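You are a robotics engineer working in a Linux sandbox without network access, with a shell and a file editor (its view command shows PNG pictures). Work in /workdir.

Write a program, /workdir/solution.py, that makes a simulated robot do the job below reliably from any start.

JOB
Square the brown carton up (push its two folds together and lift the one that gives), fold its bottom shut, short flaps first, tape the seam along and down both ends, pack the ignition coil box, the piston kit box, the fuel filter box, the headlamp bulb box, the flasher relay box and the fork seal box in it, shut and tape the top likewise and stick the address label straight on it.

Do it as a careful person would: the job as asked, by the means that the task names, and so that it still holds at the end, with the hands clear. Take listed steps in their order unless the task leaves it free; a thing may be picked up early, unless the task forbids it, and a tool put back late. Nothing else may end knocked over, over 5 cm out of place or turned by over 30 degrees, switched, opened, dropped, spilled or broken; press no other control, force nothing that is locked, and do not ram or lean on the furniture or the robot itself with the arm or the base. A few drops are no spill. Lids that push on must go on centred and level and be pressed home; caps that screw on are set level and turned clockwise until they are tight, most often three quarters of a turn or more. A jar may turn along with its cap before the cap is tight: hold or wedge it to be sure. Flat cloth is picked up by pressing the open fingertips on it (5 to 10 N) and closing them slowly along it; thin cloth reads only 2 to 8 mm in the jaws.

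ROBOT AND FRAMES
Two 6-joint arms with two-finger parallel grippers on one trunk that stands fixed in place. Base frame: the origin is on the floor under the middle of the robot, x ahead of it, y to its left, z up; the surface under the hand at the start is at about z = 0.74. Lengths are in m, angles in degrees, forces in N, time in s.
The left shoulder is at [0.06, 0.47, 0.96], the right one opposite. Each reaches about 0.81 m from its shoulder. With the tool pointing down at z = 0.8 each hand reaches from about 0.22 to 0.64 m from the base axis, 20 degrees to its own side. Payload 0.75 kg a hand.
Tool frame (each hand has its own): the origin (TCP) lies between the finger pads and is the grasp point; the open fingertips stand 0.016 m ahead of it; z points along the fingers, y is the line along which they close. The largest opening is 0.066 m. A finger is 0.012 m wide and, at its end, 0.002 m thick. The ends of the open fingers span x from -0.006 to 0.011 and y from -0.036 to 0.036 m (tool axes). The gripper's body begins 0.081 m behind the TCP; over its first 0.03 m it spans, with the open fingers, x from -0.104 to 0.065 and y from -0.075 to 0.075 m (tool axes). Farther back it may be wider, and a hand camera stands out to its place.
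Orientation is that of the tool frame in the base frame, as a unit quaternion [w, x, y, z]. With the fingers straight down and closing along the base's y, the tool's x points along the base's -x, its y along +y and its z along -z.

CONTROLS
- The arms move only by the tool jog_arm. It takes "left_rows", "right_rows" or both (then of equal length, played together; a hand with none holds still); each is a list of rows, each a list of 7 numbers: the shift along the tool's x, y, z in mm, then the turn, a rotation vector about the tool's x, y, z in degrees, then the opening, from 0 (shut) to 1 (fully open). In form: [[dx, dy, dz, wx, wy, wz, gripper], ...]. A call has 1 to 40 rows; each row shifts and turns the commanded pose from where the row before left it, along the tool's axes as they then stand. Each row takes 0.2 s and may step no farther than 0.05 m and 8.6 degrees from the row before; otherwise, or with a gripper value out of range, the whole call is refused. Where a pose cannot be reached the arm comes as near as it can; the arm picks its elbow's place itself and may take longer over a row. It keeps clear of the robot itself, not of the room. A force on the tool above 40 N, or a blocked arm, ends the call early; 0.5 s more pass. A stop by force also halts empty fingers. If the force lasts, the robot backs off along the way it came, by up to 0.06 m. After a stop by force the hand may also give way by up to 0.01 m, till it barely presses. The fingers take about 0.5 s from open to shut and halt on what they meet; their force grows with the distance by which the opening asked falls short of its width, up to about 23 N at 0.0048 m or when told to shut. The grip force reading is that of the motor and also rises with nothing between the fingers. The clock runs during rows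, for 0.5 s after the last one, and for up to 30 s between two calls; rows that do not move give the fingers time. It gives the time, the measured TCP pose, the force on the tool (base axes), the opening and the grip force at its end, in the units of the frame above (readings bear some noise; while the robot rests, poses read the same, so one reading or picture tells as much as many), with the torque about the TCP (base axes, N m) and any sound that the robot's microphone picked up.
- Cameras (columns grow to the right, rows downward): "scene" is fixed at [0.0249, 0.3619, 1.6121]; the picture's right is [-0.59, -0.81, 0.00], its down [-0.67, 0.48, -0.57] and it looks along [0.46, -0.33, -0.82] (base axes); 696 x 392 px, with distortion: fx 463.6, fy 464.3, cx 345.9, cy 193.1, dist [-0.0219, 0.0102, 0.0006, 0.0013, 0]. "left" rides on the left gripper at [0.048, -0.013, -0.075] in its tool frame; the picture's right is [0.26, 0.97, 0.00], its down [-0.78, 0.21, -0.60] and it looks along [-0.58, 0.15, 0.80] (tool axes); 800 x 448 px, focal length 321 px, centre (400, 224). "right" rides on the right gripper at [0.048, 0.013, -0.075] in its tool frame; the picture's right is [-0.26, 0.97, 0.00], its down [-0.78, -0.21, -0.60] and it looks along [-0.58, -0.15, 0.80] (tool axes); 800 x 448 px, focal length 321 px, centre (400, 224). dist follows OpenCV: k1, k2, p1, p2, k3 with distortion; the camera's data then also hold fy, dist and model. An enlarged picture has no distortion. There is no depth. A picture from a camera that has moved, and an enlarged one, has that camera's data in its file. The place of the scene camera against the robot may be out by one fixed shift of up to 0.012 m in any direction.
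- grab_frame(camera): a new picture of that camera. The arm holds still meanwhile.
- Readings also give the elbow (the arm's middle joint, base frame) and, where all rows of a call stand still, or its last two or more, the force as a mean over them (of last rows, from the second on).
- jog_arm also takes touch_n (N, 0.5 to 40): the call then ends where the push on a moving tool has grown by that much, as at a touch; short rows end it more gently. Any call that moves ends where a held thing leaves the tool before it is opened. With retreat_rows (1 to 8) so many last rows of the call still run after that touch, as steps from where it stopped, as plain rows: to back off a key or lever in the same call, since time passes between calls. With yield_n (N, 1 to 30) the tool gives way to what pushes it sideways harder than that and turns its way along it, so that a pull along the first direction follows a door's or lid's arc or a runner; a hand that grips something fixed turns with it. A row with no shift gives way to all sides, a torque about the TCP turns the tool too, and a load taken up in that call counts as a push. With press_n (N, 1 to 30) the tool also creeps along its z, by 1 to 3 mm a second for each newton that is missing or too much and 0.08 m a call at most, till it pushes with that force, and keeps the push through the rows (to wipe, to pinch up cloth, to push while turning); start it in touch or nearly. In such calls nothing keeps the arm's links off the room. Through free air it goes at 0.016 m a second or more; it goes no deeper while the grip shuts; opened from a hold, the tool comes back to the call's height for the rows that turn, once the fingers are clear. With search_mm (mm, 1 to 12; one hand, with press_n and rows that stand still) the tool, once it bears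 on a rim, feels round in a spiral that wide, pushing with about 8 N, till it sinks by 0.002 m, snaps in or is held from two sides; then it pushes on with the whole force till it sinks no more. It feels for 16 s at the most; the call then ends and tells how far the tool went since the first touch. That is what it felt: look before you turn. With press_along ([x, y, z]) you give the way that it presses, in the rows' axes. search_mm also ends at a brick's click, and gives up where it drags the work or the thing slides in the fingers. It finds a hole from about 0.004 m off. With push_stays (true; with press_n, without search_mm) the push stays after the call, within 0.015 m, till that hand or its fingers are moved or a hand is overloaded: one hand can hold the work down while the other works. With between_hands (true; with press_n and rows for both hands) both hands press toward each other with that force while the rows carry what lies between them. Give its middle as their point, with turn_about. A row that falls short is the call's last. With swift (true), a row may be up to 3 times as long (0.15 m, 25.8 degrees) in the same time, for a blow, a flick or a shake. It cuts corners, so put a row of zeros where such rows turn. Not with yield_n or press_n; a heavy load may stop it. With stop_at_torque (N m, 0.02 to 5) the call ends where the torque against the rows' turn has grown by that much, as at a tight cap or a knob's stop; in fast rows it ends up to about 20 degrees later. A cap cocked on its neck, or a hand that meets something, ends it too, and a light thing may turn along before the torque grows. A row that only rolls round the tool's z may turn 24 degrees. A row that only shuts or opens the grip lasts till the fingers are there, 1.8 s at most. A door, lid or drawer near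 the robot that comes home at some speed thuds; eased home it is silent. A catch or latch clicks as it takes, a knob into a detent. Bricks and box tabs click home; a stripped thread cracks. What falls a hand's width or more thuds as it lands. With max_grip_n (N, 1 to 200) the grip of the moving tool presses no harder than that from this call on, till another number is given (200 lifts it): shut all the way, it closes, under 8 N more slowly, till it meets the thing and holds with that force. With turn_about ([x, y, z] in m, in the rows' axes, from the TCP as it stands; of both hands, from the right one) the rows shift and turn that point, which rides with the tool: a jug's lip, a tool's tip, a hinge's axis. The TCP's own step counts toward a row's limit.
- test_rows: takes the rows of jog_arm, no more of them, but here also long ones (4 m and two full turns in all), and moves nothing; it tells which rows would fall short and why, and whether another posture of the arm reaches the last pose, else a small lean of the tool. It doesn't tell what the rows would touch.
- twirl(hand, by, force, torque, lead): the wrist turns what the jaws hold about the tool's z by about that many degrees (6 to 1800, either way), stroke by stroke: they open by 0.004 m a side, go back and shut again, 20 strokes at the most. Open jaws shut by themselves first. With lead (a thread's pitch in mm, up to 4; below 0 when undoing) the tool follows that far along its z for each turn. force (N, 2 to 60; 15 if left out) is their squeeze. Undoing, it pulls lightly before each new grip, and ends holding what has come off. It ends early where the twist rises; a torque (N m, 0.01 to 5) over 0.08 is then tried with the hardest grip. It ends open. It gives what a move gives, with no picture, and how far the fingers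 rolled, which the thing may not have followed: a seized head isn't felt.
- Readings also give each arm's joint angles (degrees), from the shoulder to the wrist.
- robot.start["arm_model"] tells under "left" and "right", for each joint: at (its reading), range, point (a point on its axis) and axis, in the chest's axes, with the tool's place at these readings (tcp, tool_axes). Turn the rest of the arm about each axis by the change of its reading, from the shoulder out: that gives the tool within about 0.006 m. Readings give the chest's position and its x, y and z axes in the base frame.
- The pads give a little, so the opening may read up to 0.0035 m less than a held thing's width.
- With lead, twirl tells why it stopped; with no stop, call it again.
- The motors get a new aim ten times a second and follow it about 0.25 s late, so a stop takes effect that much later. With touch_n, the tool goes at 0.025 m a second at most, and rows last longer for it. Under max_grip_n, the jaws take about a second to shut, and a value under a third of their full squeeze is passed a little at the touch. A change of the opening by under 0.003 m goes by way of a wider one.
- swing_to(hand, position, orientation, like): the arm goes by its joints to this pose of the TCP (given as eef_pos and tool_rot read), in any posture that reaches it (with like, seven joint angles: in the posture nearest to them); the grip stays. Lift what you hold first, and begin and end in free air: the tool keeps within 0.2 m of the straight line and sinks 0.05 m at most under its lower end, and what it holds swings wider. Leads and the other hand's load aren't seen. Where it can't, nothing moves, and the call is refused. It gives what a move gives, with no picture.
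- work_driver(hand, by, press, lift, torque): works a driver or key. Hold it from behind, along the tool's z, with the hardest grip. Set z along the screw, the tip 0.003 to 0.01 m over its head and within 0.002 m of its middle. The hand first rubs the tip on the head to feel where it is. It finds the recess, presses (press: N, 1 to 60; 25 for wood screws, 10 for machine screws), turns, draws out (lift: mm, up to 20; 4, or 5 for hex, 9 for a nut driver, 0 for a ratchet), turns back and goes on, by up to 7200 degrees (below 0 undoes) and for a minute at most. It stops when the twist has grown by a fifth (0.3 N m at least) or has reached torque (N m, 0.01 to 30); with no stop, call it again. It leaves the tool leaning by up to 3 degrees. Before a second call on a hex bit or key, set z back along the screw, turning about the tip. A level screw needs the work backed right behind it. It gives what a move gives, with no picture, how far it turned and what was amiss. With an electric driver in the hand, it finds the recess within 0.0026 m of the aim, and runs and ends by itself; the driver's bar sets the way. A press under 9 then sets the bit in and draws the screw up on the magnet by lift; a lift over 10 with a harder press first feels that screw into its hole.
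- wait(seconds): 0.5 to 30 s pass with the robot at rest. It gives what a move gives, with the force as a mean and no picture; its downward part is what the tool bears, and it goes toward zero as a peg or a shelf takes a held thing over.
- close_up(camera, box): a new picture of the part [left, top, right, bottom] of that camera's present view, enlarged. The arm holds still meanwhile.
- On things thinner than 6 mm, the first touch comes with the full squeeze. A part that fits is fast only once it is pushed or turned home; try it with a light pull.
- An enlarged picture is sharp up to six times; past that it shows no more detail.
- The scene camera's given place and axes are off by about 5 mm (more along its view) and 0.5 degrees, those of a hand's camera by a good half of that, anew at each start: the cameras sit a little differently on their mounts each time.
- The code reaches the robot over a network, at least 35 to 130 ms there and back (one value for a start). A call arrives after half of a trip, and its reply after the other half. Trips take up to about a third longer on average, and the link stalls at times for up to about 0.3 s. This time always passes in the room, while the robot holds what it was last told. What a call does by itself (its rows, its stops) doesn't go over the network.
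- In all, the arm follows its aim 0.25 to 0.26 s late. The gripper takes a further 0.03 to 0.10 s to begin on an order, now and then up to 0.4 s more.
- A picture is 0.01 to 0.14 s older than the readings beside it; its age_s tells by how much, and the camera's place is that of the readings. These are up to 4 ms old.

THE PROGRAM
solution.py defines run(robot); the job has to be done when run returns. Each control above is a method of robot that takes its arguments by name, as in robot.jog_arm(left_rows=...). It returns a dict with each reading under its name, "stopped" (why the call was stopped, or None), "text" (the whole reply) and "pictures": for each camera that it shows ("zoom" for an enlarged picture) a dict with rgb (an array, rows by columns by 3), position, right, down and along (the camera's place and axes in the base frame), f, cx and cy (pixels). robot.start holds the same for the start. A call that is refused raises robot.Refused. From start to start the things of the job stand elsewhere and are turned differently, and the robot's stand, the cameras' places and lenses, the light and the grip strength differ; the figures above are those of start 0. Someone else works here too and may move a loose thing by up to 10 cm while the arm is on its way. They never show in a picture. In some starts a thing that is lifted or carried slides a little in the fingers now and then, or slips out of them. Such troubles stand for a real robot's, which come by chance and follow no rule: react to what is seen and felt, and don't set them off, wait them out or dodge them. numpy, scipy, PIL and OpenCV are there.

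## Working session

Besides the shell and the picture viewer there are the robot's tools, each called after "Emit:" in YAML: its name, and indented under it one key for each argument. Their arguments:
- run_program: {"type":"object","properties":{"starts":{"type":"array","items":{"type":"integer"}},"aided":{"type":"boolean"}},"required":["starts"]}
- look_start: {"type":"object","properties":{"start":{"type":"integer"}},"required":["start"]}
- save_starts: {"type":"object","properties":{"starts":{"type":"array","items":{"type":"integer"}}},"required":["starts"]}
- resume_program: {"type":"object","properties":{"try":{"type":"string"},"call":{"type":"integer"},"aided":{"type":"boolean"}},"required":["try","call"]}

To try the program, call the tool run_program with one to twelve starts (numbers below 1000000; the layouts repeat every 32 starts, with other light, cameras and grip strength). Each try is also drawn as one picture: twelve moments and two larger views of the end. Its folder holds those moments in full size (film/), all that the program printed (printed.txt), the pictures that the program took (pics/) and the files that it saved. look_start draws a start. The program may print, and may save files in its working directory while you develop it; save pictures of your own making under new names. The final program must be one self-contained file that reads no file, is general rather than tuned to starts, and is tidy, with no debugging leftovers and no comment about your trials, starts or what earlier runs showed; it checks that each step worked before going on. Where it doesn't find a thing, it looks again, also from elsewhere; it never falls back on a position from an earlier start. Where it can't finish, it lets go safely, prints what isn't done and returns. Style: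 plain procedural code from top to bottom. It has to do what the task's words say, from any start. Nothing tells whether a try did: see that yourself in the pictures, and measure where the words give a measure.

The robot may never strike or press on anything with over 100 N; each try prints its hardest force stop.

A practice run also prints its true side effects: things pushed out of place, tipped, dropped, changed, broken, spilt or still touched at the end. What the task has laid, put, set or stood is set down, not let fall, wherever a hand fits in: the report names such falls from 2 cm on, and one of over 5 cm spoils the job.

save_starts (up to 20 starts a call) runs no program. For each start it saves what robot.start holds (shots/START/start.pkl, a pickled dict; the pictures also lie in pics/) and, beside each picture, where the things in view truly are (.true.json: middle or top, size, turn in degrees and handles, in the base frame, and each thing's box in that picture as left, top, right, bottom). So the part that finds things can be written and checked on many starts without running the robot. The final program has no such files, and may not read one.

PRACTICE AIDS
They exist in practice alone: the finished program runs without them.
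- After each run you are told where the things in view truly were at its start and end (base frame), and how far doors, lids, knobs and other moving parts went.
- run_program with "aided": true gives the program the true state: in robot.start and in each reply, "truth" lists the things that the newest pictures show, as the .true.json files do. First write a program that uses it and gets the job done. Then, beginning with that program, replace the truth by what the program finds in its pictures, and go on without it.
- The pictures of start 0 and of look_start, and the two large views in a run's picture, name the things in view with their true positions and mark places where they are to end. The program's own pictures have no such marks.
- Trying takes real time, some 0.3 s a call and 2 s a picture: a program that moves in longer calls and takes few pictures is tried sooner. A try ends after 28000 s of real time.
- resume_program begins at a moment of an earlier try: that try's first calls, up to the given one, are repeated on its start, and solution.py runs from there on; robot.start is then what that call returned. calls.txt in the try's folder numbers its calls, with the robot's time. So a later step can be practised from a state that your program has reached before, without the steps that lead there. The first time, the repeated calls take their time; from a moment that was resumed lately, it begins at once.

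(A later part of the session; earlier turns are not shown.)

View /workdir/view/a.png

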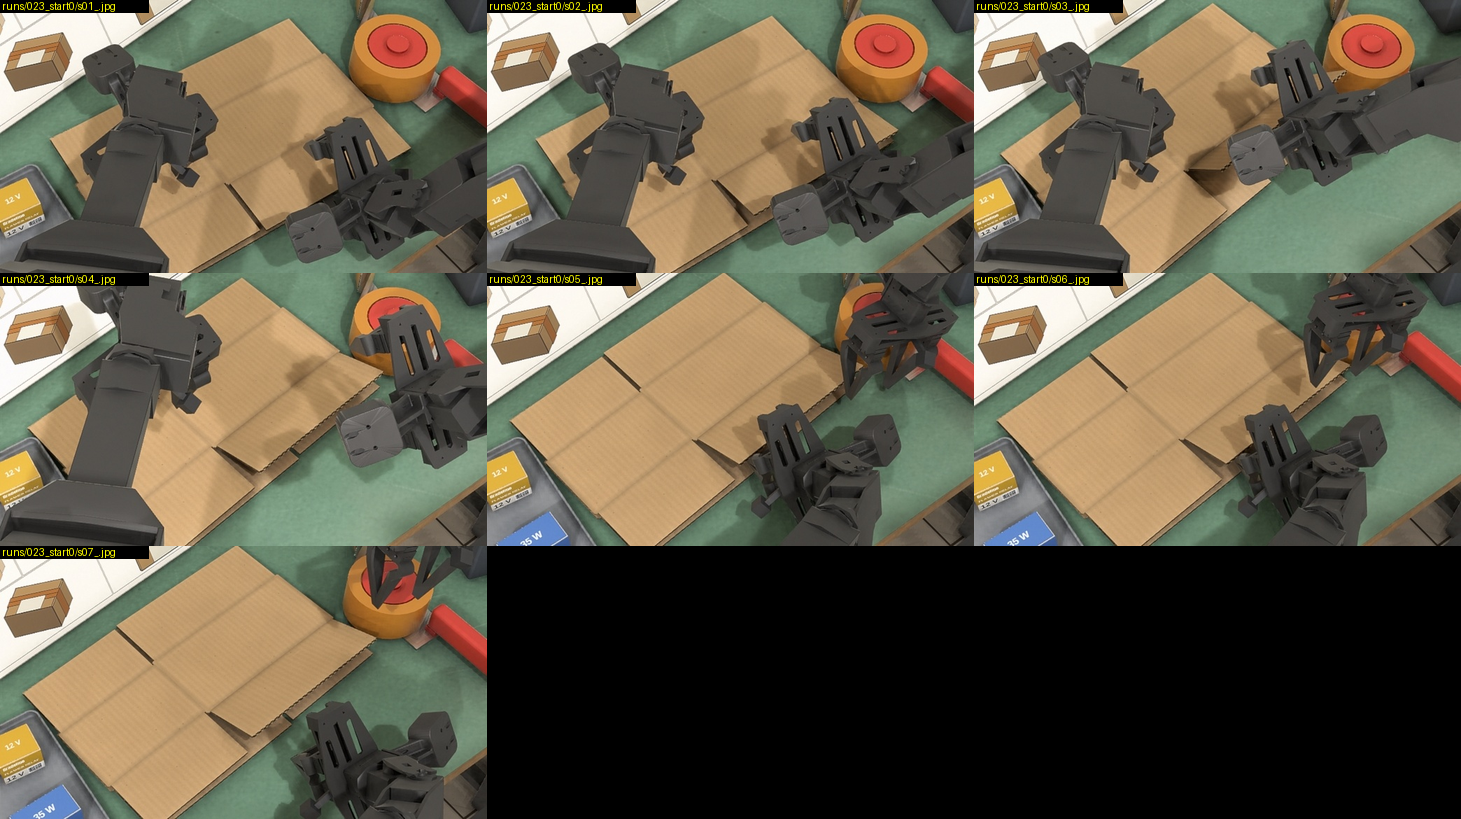

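```bash
cd /workdir && ls -la . src exp tools && wc -l src/* exp/*
```

```text
.:
total 64
drwxr-xr-x 10 agent agent  4096 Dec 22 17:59 .
drwxr-xr-x 22 root  root   4096 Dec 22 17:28 ..
drwxr-xr-x  2 agent agent  4096 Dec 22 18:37 exp
drwxr-xr-x  2 agent agent  4096 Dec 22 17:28 pics
drwxr-xr-x 29 agent agent  4096 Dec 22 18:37 runs
drwxr-xr-x 22 agent agent  4096 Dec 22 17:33 shots
-rw-r--r--  1 agent agent 16763 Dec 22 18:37 solution.py
drwxr-xr-x  2 agent agent  4096 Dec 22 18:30 src
drwxr-xr-x  3 agent agent  4096 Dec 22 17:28 start0
drwxr-xr-x  2 agent agent  4096 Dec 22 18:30 tools
drwxr-xr-x  2 agent agent  4096 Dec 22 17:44 view

exp:
total 56
drwxr-xr-x  2 agent agent 4096 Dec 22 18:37 .
drwxr-xr-x 10 agent agent 4096 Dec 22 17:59 ..
-rw-r--r--  1 agent agent 2133 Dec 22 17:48 e1.py
-rw-r--r--  1 agent agent 2480 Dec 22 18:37 e10.py
-rw-r--r--  1 agent agent  950 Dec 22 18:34 e11.py
-rw-r--r--  1 agent agent 3035 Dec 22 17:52 e2.py
-rw-r--r--  1 agent agent 1006 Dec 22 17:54 e3.py
-rw-r--r--  1 agent agent  963 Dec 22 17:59 e4.py
-rw-r--r--  1 agent agent 1057 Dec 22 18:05 e5.py
-rw-r--r--  1 agent agent 2976 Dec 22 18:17 e6.py
-rw-r--r--  1 agent agent 1608 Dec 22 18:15 e7.py
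-rw-r--r--  1 agent agent 2511 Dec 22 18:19 e8.py
-rw-r--r--  1 agent agent 2220 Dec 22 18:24 e9.py
-rw-r--r--  1 agent agent  846 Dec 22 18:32 lib0.py

src:
total 32
drwxr-xr-x  2 agent agent 4096 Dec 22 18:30 .
drwxr-xr-x 10 agent agent 4096 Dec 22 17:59 ..
-rw-r--r--  1 agent agent 1291 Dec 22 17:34 base0.py
-rw-r--r--  1 agent agent 2519 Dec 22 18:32 dev.py
-rw-r--r--  1 agent agent  775 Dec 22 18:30 geom.py
-rw-r--r--  1 agent agent 3113 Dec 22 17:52 kin.py
-rw-r--r--  1 agent agent 7030 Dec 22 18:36 move.py

tools:
total 72
drwxr-xr-x  2 agent agent 4096 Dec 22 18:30 .
drwxr-xr-x 10 agent agent 4096 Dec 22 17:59 ..
-rw-r--r--  1 agent agent 4857 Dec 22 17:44 ba0.py
-rw-r--r--  1 agent agent 2200 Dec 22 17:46 fit0.py
-rw-r--r--  1 agent agent 1250 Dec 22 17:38 kin0.py
-rw-r--r--  1 agent agent 1286 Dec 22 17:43 lag.py
-rw-r--r--  1 agent agent  723 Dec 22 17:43 lag2.py
-rw-r--r--  1 agent agent 1148 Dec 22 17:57 lag3.py
-rw-r--r--  1 agent agent 1400 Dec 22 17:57 lag4.py
-rw-r--r--  1 agent agent 1020 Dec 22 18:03 lag5.py
-rw-r--r--  1 agent agent 1627 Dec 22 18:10 lag6.py
-rwxr-xr-x  1 agent agent  157 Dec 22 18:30 mk.sh
-rw-r--r--  1 agent agent 4097 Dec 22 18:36 mock.py
-rw-r--r--  1 agent agent  759 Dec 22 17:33 montage.py
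-rwxr-xr-x  1 agent agent  166 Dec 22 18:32 out.sh
-rwxr-xr-x  1 agent agent  164 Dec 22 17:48 show.sh
   25 src/base0.py
   47 src/dev.py
   11 src/geom.py
   85 src/kin.py
  150 src/move.py
   29 exp/e1.py
   32 exp/e10.py
   17 exp/e11.py
   45 exp/e2.py
   20 exp/e3.py
   20 exp/e4.py
   23 exp/e5.py
   42 exp/e6.py
   34 exp/e7.py
   40 exp/e8.py
   39 exp/e9.py
   17 exp/lib0.py
  676 total
```

```bash
cd /workdir && cat src/kin.py src/geom.py src/move.py
```

```text
import time, pickle, re
import numpy as np
import cv2
from scipy.spatial.transform import Rotation as Rot

HANDS = ('left', 'right')
SHOULDER = {'left': np.array([0.06, 0.47, 0.96]), 'right': np.array([0.06, -0.47, 0.96])}
JOINT_SIGN = {'left': np.array([-1, 1, 1, -1, 1, -1]), 'right': np.ones(6)}
JOINT_LOW = np.radians([-175, -104, -88, -175, -105, -175])
JOINT_HIGH = np.radians([175, 70, 88, 175, 126, 175])
UPPER_ARM = np.array([0.05955, 0.0, 0.3])
FOREARM, WRIST_TO_TCP = 0.3, 0.1998
TOOL_AT_ZERO = np.array([[0.0, 0, 1], [0, 1, 0], [-1, 0, 0]])
EX, EY, EZ = np.eye(3)
S = {}

def unit(v):
    v = np.asarray(v, float)
    return v / np.linalg.norm(v)

def rx(a):
    c, s = np.cos(a), np.sin(a)
    return np.array([[1, 0, 0], [0, c, -s], [0, s, c]])

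def ry(a):
    c, s = np.cos(a), np.sin(a)
    return np.array([[c, 0, s], [0, 1, 0], [-s, 0, c]])

def rz(a):
    c, s = np.cos(a), np.sin(a)
    return np.array([[c, -s, 0], [s, c, 0], [0, 0, 1]])

def rotvec(v):
    return cv2.Rodrigues(np.asarray(v, float))[0]

def logrot(R):
    return Rot.from_matrix(R).as_rotvec()

def tool(z, x):
    z = unit(z)
    x = unit(np.asarray(x, float) - z * (np.asarray(x, float) @ z))
    return np.column_stack([x, np.cross(z, x), z])

def chain(hand, q):
    R1 = rz(q[0]); R2 = R1 @ ry(q[1]); R3 = R2 @ ry(q[2]); R4 = R3 @ rx(q[3]); R5 = R4 @ ry(q[4]); R6 = R5 @ rx(q[5])
    shoulder = SHOULDER[hand]
    elbow = shoulder + R2 @ UPPER_ARM
    wrist = elbow + R3[:, 0] * FOREARM
    points = np.array([shoulder, shoulder, elbow, wrist, wrist, wrist])
    axes = np.array([EZ, R1[:, 1], R1[:, 1], R3[:, 0], R4[:, 1], R5[:, 0]])
    return wrist + R5[:, 0] * WRIST_TO_TCP, R6 @ TOOL_AT_ZERO, points, axes

def fk(hand, q):
    return chain(hand, q)[:2]

def jacobian(hand, q):
    p, R, points, axes = chain(hand, q)
    return np.vstack([np.cross(axes, p - points).T, axes.T])

def ik(hand, p, R, near):
    w = p - R[:, 2] * WRIST_TO_TCP - SHOULDER[hand]
    upper = np.linalg.norm(UPPER_ARM)
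    r, d = np.hypot(w[0], w[1]), np.linalg.norm(w)
    if d > upper + FOREARM - 0.002:
        return None
    q1 = np.arctan2(w[1], w[0])
    rise = np.arctan2(w[2], r) + np.arccos((upper ** 2 + d * d - FOREARM ** 2) / (2 * upper * d))
    q2 = np.arctan2(UPPER_ARM[2], UPPER_ARM[0]) - rise
    q3 = -np.arctan2(w[2] - upper * np.sin(rise), r - upper * np.cos(rise)) - q2
    M = (rz(q1) @ ry(q2 + q3)).T @ R @ TOOL_AT_ZERO.T
    options = []
    for s in (1, -1):
        q = np.array([q1, q2, q3, np.arctan2(s * M[1, 0], -s * M[2, 0]), s * np.arccos(np.clip(M[0, 0], -1, 1)), np.arctan2(s * M[0, 1], s * M[0, 2])])
        options.append(near + (q - near + np.pi) % (2 * np.pi) - np.pi)
    return min(options, key=lambda q: np.abs(q - near).sum())

def margin(q):
    return -9.0 if q is None else np.degrees(min((q - JOINT_LOW).min(), (JOINT_HIGH - q).min()))

def quat_mat(q):
    return Rot.from_quat([q[1], q[2], q[3], q[0]]).as_matrix()

def read_joints(hand, reply):
    a = np.array(reply[hand + '_joint angles'], float)[[0, 1, 3, 4, 5, 6]]
    return np.radians(a - [0, 0, 90, 0, 0, 0]) * JOINT_SIGN[hand]

def spheres(hand, q, width):
    p, R, points, axes = chain(hand, q)
    balls = [(x, s * (width / 2 + y), z, r) for s in (-1, 1) for x, y, z, r in
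             ((0.0025, 0.002, 0.012, 0.005), (0.002, 0.007, -0.003, 0.009), (0.001, 0.013, -0.026, 0.014), (0, 0.02, -0.056, 0.021))]
    balls += [(0, y, -0.098, 0.021) for y in (-0.052, -0.026, 0, 0.026, 0.052)]
    balls += [(-0.08, 0, -0.112, 0.029), (-0.045, 0, -0.115, 0.02), (0.052, -0.013 * np.sign(SHOULDER[hand][1]), -0.08, 0.016),
              (0, 0, -0.13, 0.033), (0, 0, -0.165, 0.033), (0, 0, -0.2, 0.036)]
    balls = np.array(balls)
    arm = [points[3] + (points[2] - points[3]) * t for t in (0.2, 0.4, 0.6, 0.8, 1.0)]
    return np.vstack([p + balls[:, :3] @ R.T, arm]), np.append(balls[:, 3], [0.036] * 5)

MAX_OPENING = 0.066
TABLE = 0.74

def begin(robot):
    S['robot'] = robot
    S['offset'] = {h: np.zeros(6) for h in HANDS}
    S['grip'] = {h: 1.0 for h in HANDS}
    S['aim'], S['cmd'], S['lag'], S['q'] = {}, {}, {}, {}
    take_reply(robot.start)
    for h in HANDS:
        aim_here(h)

def take_reply(reply):
    S['reply'] = reply
    for h in HANDS:
        listed = read_joints(h, reply)
        solved = ik(h, np.array(reply[h + '_eef_pos']), quat_mat(reply[h + '_tool_rot']), listed)
        S['q'][h] = listed if solved is None or np.abs(solved - listed).max() > 0.004 else solved
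    return reply

def sag_and_friction(hand, q):
    p, R, points, axes = chain(hand, q)
    lever = lambda x: np.einsum('ij,ij->i', np.cross(x - points, -EZ), axes)
    g = 0.5 * (lever(points[2]) * [0, 1, 0, 0, 0, 0] + lever(points[3]) + lever(p))
    sag = g * [0, -1.8, -1.0, -4.5, -3.2, 0] - [0, 0, 0.15, 0, 0, 0]
    return np.radians(sag), np.radians([0.15, 0.22 + abs(g[1]), 0.48, 0.27, 0.28, 0.2])

def aim_here(hand):
    S['aim'][hand] = S['q'][hand].copy()
    S['cmd'][hand] = S['q'][hand].copy()
    S['lag'][hand] = np.zeros(6)

def resync(hand):
    q = S['aim'][hand] + S['lag'][hand] + sag_and_friction(hand, S['aim'][hand])[0]
    p, R = fk(hand, q)
    angles = np.insert(np.degrees(q * JOINT_SIGN[hand]) + [0, 0, 90, 0, 0, 0], 2, 0.0)
    take_reply(S['robot'].swing_to(hand=hand, position=p.tolist(), orientation=Rot.from_matrix(R).as_quat()[[3, 0, 1, 2]].tolist(), like=angles.tolist()))
    S['cmd'][hand] = q

def pose(hand):
    return fk(hand, S['q'][hand] + S['offset'][hand])

def aimed(hand):
    return fk(hand, S['aim'][hand] + S['offset'][hand])

def between(a, b, t):
    return a[0] + (b[0] - a[0]) * t, a[1] @ rotvec(logrot(a[1].T @ b[1]) * t)

def joint_path(hand, poses):
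    q = S['aim'][hand] + S['offset'][hand]
    path = []
    for p, R in poses:
        q = ik(hand, p, R, q)
        if margin(q) < -0.5:
            raise ValueError('%s hand cannot reach %s %s %s' % (hand, np.round(p, 3), np.round(R.T, 2).tolist(), q if q is None else np.degrees(q).round()))
        path.append(q - S['offset'][hand])
    return path

def rows_between(hand, a, b, parts=1):
    a, b = fk(hand, a), fk(hand, b)
    poses = [between(a, b, i / parts) for i in range(parts + 1)]
    return [[float(v) for v in (*R0.T @ (p1 - p0) * 1000, *np.degrees(logrot(R0.T @ R1)), S['grip'][hand])] for (p0, R0), (p1, R1) in zip(poses, poses[1:])]

def send(rows, **options):
    total = len(next(iter(rows.values())))
    size = int(np.ceil(total / np.ceil(total / 40)))
    for first in range(0, total, size):
        reply = take_reply(S['robot'].jog_arm(**{h + '_rows': r[first:first + size] for h, r in rows.items()}, **options))
        short = re.search(r'.*out of reach.*', reply['text'])
        if reply['stopped'] or short:
            note('stopped', (reply['stopped'] or short.group(0))[:150])
            S['stop'] = reply
            for h in rows:
                S['aim'][h] = S['q'][h].copy()
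            for h in HANDS:
                resync(h)
            return False
    return True

def play(paths, grips=None, **options):
    commands, rows = {}, {h: [] for h in paths}
    for h, path in paths.items():
        commands[h] = [S['cmd'][h]]
        for q in path:
            sag, friction = sag_and_friction(h, q)
            S['lag'][h] = np.clip(S['lag'][h] + (q - S['aim'][h]) * 3, -friction, friction)
            S['aim'][h] = q
            commands[h].append(np.clip(q + S['lag'][h] + sag, JOINT_LOW, JOINT_HIGH))
        S['cmd'][h] = commands[h][-1]
    for k in range(len(next(iter(paths.values())))):
        steps = [(fk(h, c[k]), fk(h, c[k + 1])) for h, c in commands.items()]
        parts = 1 + int(max(max(np.linalg.norm(b[0] - a[0]) / 0.048, np.degrees(np.linalg.norm(logrot(a[1].T @ b[1]))) / 8.4) for a, b in steps))
        for h in paths:
            if grips and h in grips:
                S['grip'][h] = grips[h][k]
            rows[h] += rows_between(h, commands[h][k], commands[h][k + 1], parts)
    return send(rows, **options)

def move(left=None, right=None, speed=0.2, **options):
    goals = {h: g if isinstance(g, list) else [g] for h, g in zip(HANDS, (left, right)) if g is not None}
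    poses, grips = {h: [] for h in goals}, {h: [] for h in goals}
    last = {h: aimed(h) for h in goals}
    grip = dict(S['grip'])
    for k in range(max(len(g) for g in goals.values())):
        step = {h: g[min(k, len(g) - 1)] for h, g in goals.items()}
        n = max(max(np.linalg.norm(w[0] - last[h][0]) / (0.2 * speed),
                    np.degrees(np.linalg.norm(logrot(last[h][1].T @ w[1]))) / min(7.5, 60 * speed)) for h, w in step.items())
        n = max(1, int(np.ceil(n - 1e-6)))
        for h, w in step.items():
            grip[h] = w[2] if len(w) > 2 else grip[h]
            poses[h] += [between(last[h], (np.array(w[0], float), w[1]), (i + 1) / n) for i in range(n)]
            grips[h] += [grip[h]] * n
            last[h] = (np.array(w[0], float), w[1])
    return play({h: joint_path(h, poses[h]) for h in goals}, grips, **options)

def swing(left=None, right=None):
    goals = {h: g for h, g in zip(HANDS, (left, right)) if g is not None}
    ends = {}
    for h, (p, R) in goals.items():
        options = [ik(h, np.array(p, float), R, np.array([0, 0, 0, a, b, c])) for a in (0.0,) for b in (1.2, -1.2) for c in (0.0,)]
        ends[h] = max(options, key=lambda q: min(margin(q), 10) * 5 - (0 if q is None else np.degrees(np.abs(q - S['aim'][h]).max()) * 0.1)) - S['offset'][h]
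    n = 1
    while True:
        paths = {h: [S['aim'][h] + (q - S['aim'][h]) * (i + 1) / n for i in range(n)] for h, q in ends.items()}
        steps = [(fk(h, a), fk(h, b)) for h, path in paths.items() for a, b in zip([S['aim'][h]] + path, path)]
        if all(np.linalg.norm(a[0] - b[0]) < 0.042 and np.linalg.norm(logrot(a[1].T @ b[1])) < 0.135 for a, b in steps):
            return play(paths)
        n += 1

def grip(left=None, right=None, rows=3, **options):
    goals = {h: g for h, g in zip(HANDS, (left, right)) if g is not None}
    return play({h: [S['aim'][h]] * rows for h in goals}, {h: [g] * rows for h, g in goals.items()}, **options)

def settle(*hands, tolerance=0.0015, tries=3):
    for _ in range(tries):
        off = [h for h in hands if tolerance < np.linalg.norm(pose(h)[0] - aimed(h)[0]) < 0.02]
        if not off:
            return
        rows = {}
        for h in off:
            sag, friction = sag_and_friction(h, S['aim'][h])
            error = S['aim'][h] - S['q'][h]
            held = S['cmd'][h] - S['q'][h] - sag
            push = np.where(held * error > 0, np.maximum(np.abs(held), 0.7 * friction), 0.85 * friction) * np.sign(error)
            cmd = np.where(np.abs(error) > 0.001, S['aim'][h] + sag + push, S['cmd'][h])
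            rows[h] = rows_between(h, S['cmd'][h], cmd)
            S['cmd'][h], S['lag'][h] = cmd, np.clip(cmd - S['aim'][h] - sag, -friction, friction)
        if not send(rows):
            return
```

```bash
cd /workdir && cat src/dev.py exp/lib0.py exp/e10.py tools/mk.sh tools/mock.py tools/show.sh tools/out.sh
```

```text
np.set_printoptions(precision=3, suppress=True, linewidth=200)
LOG = []
def note(*a):
    print('%.0f' % S['reply']['t'], *a)
def truth():
    return {t['name'].replace('brown carton ', ''): t for t in S['reply'].get('truth', [])}
def state(tag='', hands=HANDS):
    r = S['reply']; out = []
    for h in hands:
        p, R = pose(h); pa, Ra = aimed(h)
        out.append('%s p%s e%s F%s w%.4f' % (h[0], p, np.round((p - pa) * 1e3, 1), r[h + '_force'], r[h + '_grip_width']))
    note(tag, ' '.join(out))
def carton_state():
    T = truth(); c = T.get('brown carton')
    ang = {''.join(w[0] for w in n.split()): t['now'] for n, t in T.items() if 'now' in t and ('flap' in n or 'wall' in n)}
    note('   carton', c and (c['centre'], c['yaw'], c['tilt']), ang)
def snap(cam='scene', at=None, half=0.2, tag=''):
    robot = S['robot']
    if at is None:
        r = robot.grab_frame(camera=cam); pic = r['pictures'][cam]
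    else:
        pic = robot.start.get('pictures', {}).get('scene') if cam == 'scene' else None
        if pic is None:
            pic = S.get('scenepic') if cam == 'scene' and 'scenepic' in S else robot.grab_frame(camera=cam)['pictures'][cam]
            if cam == 'scene': S['scenepic'] = pic
        d = np.array(at) - pic['position']; z = d @ pic['along']
        u, v = pic['cx'] + pic['f'] * (d @ pic['right']) / z, pic['cy'] + pic['f'] * (d @ pic['down']) / z
        w = half * pic['f'] / z; H, W = pic['rgb'].shape[:2]
        r = robot.close_up(camera=cam, box=[int(max(0, u - w * 1.5)), int(max(0, v - w * 0.85)), int(min(W, u + w * 1.5)), int(min(H, v + w * 0.85))]); pic = r['pictures']['zoom']
    if 'truth' in r: S['reply'] = dict(S['reply'], truth=r['truth'])
    S['nsnap'] = S.get('nsnap', 0) + 1
    cv2.imwrite('s%02d_%s.jpg' % (S['nsnap'], tag), pic['rgb'][:, :, ::-1])
    return pic
def save_state(name='state.pkl'):
    pickle.dump({k: v for k, v in S.items() if k not in ('robot', 'reply', 'scenepic')}, open(name, 'wb'))
def begin0(robot):
    begin(robot)
    S['offset'] = {'left': np.radians([0.79, -0.74, 0.79, -1.81, -1.32, -2.49]), 'right': np.radians([-1.49, -0.45, 0.18, 4.81, -1.11, -3.25])}
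DOWN = tool([0, 0, -1], [-1, 0, 0])
def A(*v): return np.array(v, float)

def tip_pose(tip, R, side=0, width=MAX_OPENING):
    return tip - R @ [0.0025, side * width / 2, 0.016], R
def lagrep(h):
    print('      cmd-q', np.round(np.degrees(S['cmd'][h] - S['q'][h]), 2), 'lag', np.round(np.degrees(S['lag'][h]), 2))
MOCK = lambda: type(S['robot']).__name__ == 'Mock'

def frame():
    c = truth()['brown carton']; yaw = np.radians(c['yaw']); u = A(np.cos(yaw), np.sin(yaw), 0)
    return A(*c['centre'][:2], 0.74), u, np.cross(EZ, u)
def slide0(dx=0.115):
    c, u, v = frame()
    RL = tool([0.35, 0, -1], [-1, 0, 0]); RR = RL
    pl, pr = c - u * 0.05, c + u * 0.2
    for h in HANDS: resync(h)
    move(left=tip_pose(pl + EZ * 0.04, RL), right=tip_pose(pr + EZ * 0.04, RR))
    move(left=tip_pose(pl + EZ * 0.009, RL), right=tip_pose(pr + EZ * 0.011, RR), speed=0.04)
    move(left=tip_pose(pl + EZ * 0.009 - EX * dx, RL), right=tip_pose(pr + EZ * 0.011 - EX * dx, RR), speed=0.06)
    move(**{h: (aimed(h)[0] + EZ * 0.1, RL) for h in HANDS})
    if MOCK(): S['robot'].truth[0]['centre'][0] -= dx - 0.013
    snap(); carton_state()
sind = lambda a: np.sin(np.radians(a))
cosd = lambda a: np.cos(np.radians(a))
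def run(robot):
    begin0(robot)
    [resync(h) for h in HANDS]
    c, u, v = frame()
    P = lambda a, b, z: c + u * a + v * b + EZ * z
    hinge = P(0.11, 0, 0); rf = P(0.26, 0, 0)
    RD = lambda s: tool(v * cosd(42) - EZ * sind(42), u * s)
    D = lambda a, b, z, s=1: tip_pose(P(a, b, z), RD(s), -int(np.sign(RD(s)[2, 1])))
    RH = tool(v * 0.15 - EZ, -v)
    move(left=tip_pose(P(-0.04, 0.0, 0.04), RH), right=D(0.125, -0.14, 0.09)); state('above'); print(np.degrees(S['q']['right']))
    move(right=D(0.125, -0.136, 0.03))
    move(right=D(0.125, -0.136, 0.007), left=tip_pose(P(-0.04, 0.0, 0.007), RH), speed=0.03); state('low'); carton_state()
    move(right=D(0.125, -0.119, 0.007), speed=0.02); state('in'); snap(at=hinge, half=0.2); carton_state()
    arc = lambda a, r=0.066: D(0.125, -0.0505 - r * cosd(a), 0.007 + r * sind(a))
    move(right=[arc(a) for a in (7, 15, 22, 30)], speed=0.03); state('30'); snap(at=hinge, half=0.2); carton_state()
    move(right=[arc(a) for a in (40, 50, 60, 70, 80, 90)], speed=0.03); state('90'); snap(at=hinge, half=0.2); carton_state()
    tr = lambda th: tool(-u * sind(th) - EZ * cosd(th), -v)
    side = int(np.sign(tr(20)[:, 1] @ u))
    Rr = lambda p, th=20: tip_pose(p, tr(th), side)
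    move(right=[D(0.125, -0.14, 0.07), D(0.15, -0.14, 0.14)], left=tip_pose(P(-0.04, 0.0, 0.1), RH)); snap(at=hinge, half=0.2); carton_state()
    move(right=[Rr(P(0.272, -0.075, 0.14)), Rr(P(0.272, -0.075, 0.02))], left=[tip_pose(P(-0.04, -0.05, 0.14), RH), D(0.0, -0.15, 0.14, -1)])
    move(left=[D(0.075, -0.15, 0.06, -1) + (0,)]); 
    DC = lambda a, b, z: tip_pose(P(a, b, z), RD(-1))
    move(left=[DC(0.075, -0.12, 0.025), DC(0.075, -0.07, 0.012)], speed=0.05); state('root'); snap(at=hinge, half=0.2); carton_state()
    move(left=DC(0.075, -0.07, 0.001), right=Rr(P(0.272, -0.075, 0.0055)), speed=0.02); state('pressed'); carton_state()
    move(right=Rr(P(0.247, -0.075, 0.0055)), speed=0.02); state('under')
    for a in (5, 10, 15, 20, 30):
        move(right=Rr(P(0.11 + 0.136 * cosd(a), -0.075, 0.003 + 0.14 * sind(a))), speed=0.02); state('lift %d' % a); carton_state()
    snap(at=hinge, half=0.2)
    move(left=[DC(0.075, -0.075, 0.012), DC(0.075, -0.13, 0.04)], speed=0.03); state('out'); carton_state()
    p, R = aimed('right'); move(right=[(p + u * 0.04, R), (p + u * 0.04 + EZ * 0.06, R)], speed=0.05); state('release'); snap(at=hinge, half=0.2); carton_state()
    take_reply(robot.wait(seconds=5)); carton_state()
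#!/bin/bash
cd /workdir; cat src/kin.py src/geom.py src/move.py src/dev.py "$@" > solution.py; python3 -c "import ast;ast.parse(open('solution.py').read())"
"""Kinematics-only stand-in for the robot: catches crashes and unreachable poses in experiment scripts."""
import sys, os, runpy, json, pickle, io, contextlib
sys.path.insert(0,'/workdir/src')
from kin import *
exec(open('/workdir/src/geom.py').read())
class Mock:
    class Refused(Exception): pass
    def __init__(s, start=0):
        s.start=pickle.load(open(f'/workdir/shots/{start}/start.pkl','rb'))
        s.truth=json.load(open(f'/workdir/shots/{start}/pics/000_scene.true.json'))['things']+[dict(name='red tape gun',centre=[0.425,-0.278,0.769],yaw=3.0,tilt=0,handles=[[0.333,-0.301,0.769]])]
        s.start['truth']=s.truth; s.t=0; s.n=0; s.g={h:1 for h in HANDS}
        s.T={h:(np.array(s.start[h+'_eef_pos']),quat_mat(s.start[h+'_tool_rot'])) for h in HANDS}; s.q={h:read_joints(h,s.start) for h in HANDS}
    def rep(s):
        r=dict(stopped=None,text='',t=s.t,truth=s.truth,pictures={})
        for h in HANDS:
            q=ik(h,*s.T[h],s.q[h]); s.q[h]=s.q[h] if q is None else q
            r[h+'_eef_pos']=list(s.T[h][0]); r[h+'_tool_rot']=Rot.from_matrix(s.T[h][1]).as_quat()[[3,0,1,2]].tolist()
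            r[h+'_joint angles']=np.insert(np.degrees(s.q[h]*JOINT_SIGN[h])+[0,0,90,0,0,0],2,0).tolist()
            r[h+'_force']=[0,0,0]; r[h+'_wrist_torque']=[0,0,0]; r[h+'_grip_width']=max(0.02,s.g[h]*0.066); r[h+'_grasp_force']=0
        return r
    def jog_arm(s,left_rows=None,right_rows=None,**k):
        s.n+=1; worst={}
        for i in range(len(left_rows or right_rows)):
          for h,rows in zip(HANDS,(left_rows,right_rows)):
            if rows:
                r=rows[i]
                assert np.linalg.norm(r[:3])<=50 and np.linalg.norm(r[3:6])<=8.6 and 0<=r[6]<=1 and len(rows)<=40
                p,R=s.T[h]; s.T[h]=(p+R@np.array(r[:3])/1000,R@rotvec(np.radians(r[3:6]))); s.g[h]=r[6]
                q=ik(h,*s.T[h],s.q[h]); 
                if q is None: worst[h+' reach']=-1; continue
                worst[h+' jump']=min(worst.get(h+' jump',99),35-np.degrees(np.abs(q-s.q[h]).max())); s.q[h]=q
          B={h:spheres(h,s.q[h],s.g[h]*0.066) for h in HANDS}
          v={'hands':1e3*(np.linalg.norm(B['left'][0][:,None]-B['right'][0][None],axis=2)-B['left'][1][:,None]-B['right'][1][None]).min()-8,
             'elbow':1e3*(chain('right',s.q['right'])[2][2][1]+0.53)}
          for h in HANDS:
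              c,r=B[h]; body=np.ones(len(r),bool); body[[0,1,4,5]]=False
              v[h+' table']=1e3*(c[body,2]-r[body]-0.742).min(); v[h+' body']=1e3*(np.hypot(np.maximum(c[:,0]-0.2,0),np.maximum(c[:,2]-0.81,0))-r-0.02).min(); v[h+' limit']=margin(s.q[h])-1; v[h+' q5']=abs(np.degrees(s.q[h][4]))-8
          for k_,x in v.items(): worst[k_]=min(worst.get(k_,1e9),x)
        bad={k_:round(float(x)) for k_,x in worst.items() if x<0}
        if bad:
            import traceback
            fr=[f for f in traceback.extract_stack() if 'solution' in f.filename and f.name not in ('send','play','move','swing','grip','settle')]
            print('WARN call',s.n,bad,'|',fr[-1].name,fr[-1].line[:70],file=sys.stderr)
        s.t+=0.6+0.2*len(left_rows or right_rows); return s.rep()
    def swing_to(s,hand,position,orientation,like=None):
        s.T[hand]=(np.array(position),quat_mat(orientation))
        if like: s.q[hand]=read_joints(hand,{hand+'_joint angles':like})
        return s.rep()
    def wait(s,seconds): s.t+=seconds; return s.rep()
    def grab_frame(s,camera): return dict(pictures={camera:pickle.load(open('/workdir/shots/0/start.pkl','rb'))['pictures'][camera]},truth=s.truth)
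    def close_up(s,camera,box): return dict(pictures={'zoom':s.grab_frame(camera)['pictures'][camera]},truth=s.truth)
if __name__=='__main__':
    os.makedirs('/tmp/mock',exist_ok=True); os.chdir('/tmp/mock')
    m=Mock(); buf=io.StringIO()
    if len(sys.argv)>1: os.environ['MOCK_STATE']=sys.argv[1]
    try:
        with contextlib.redirect_stdout(buf): runpy.run_path('/workdir/solution.py')['run'](m)
        print('mock ok, t=%.0f'%m.t)
    except Exception:
        import traceback; print(buf.getvalue()[-500:]); print(traceback.format_exc()[-900:])
#!/bin/bash
# show.sh run cols scale [glob]
cd /workdir; d=$(ls -d runs/$1* | tail -1); python3 tools/montage.py view/a.png ${2:-3} ${3:-0.7} $(ls $d/${4:-s*.jpg})
#!/bin/bash
cd /workdir; d=$(ls -d runs/$1* | tail -1); sed -e "s/, '[a-z][a-z]f': -\?0\.[0-9]//g; s/ w0\.06[56][0-9]*//g; s/'//g" $d/printed.txt | cut -c1-${2:-190}
```

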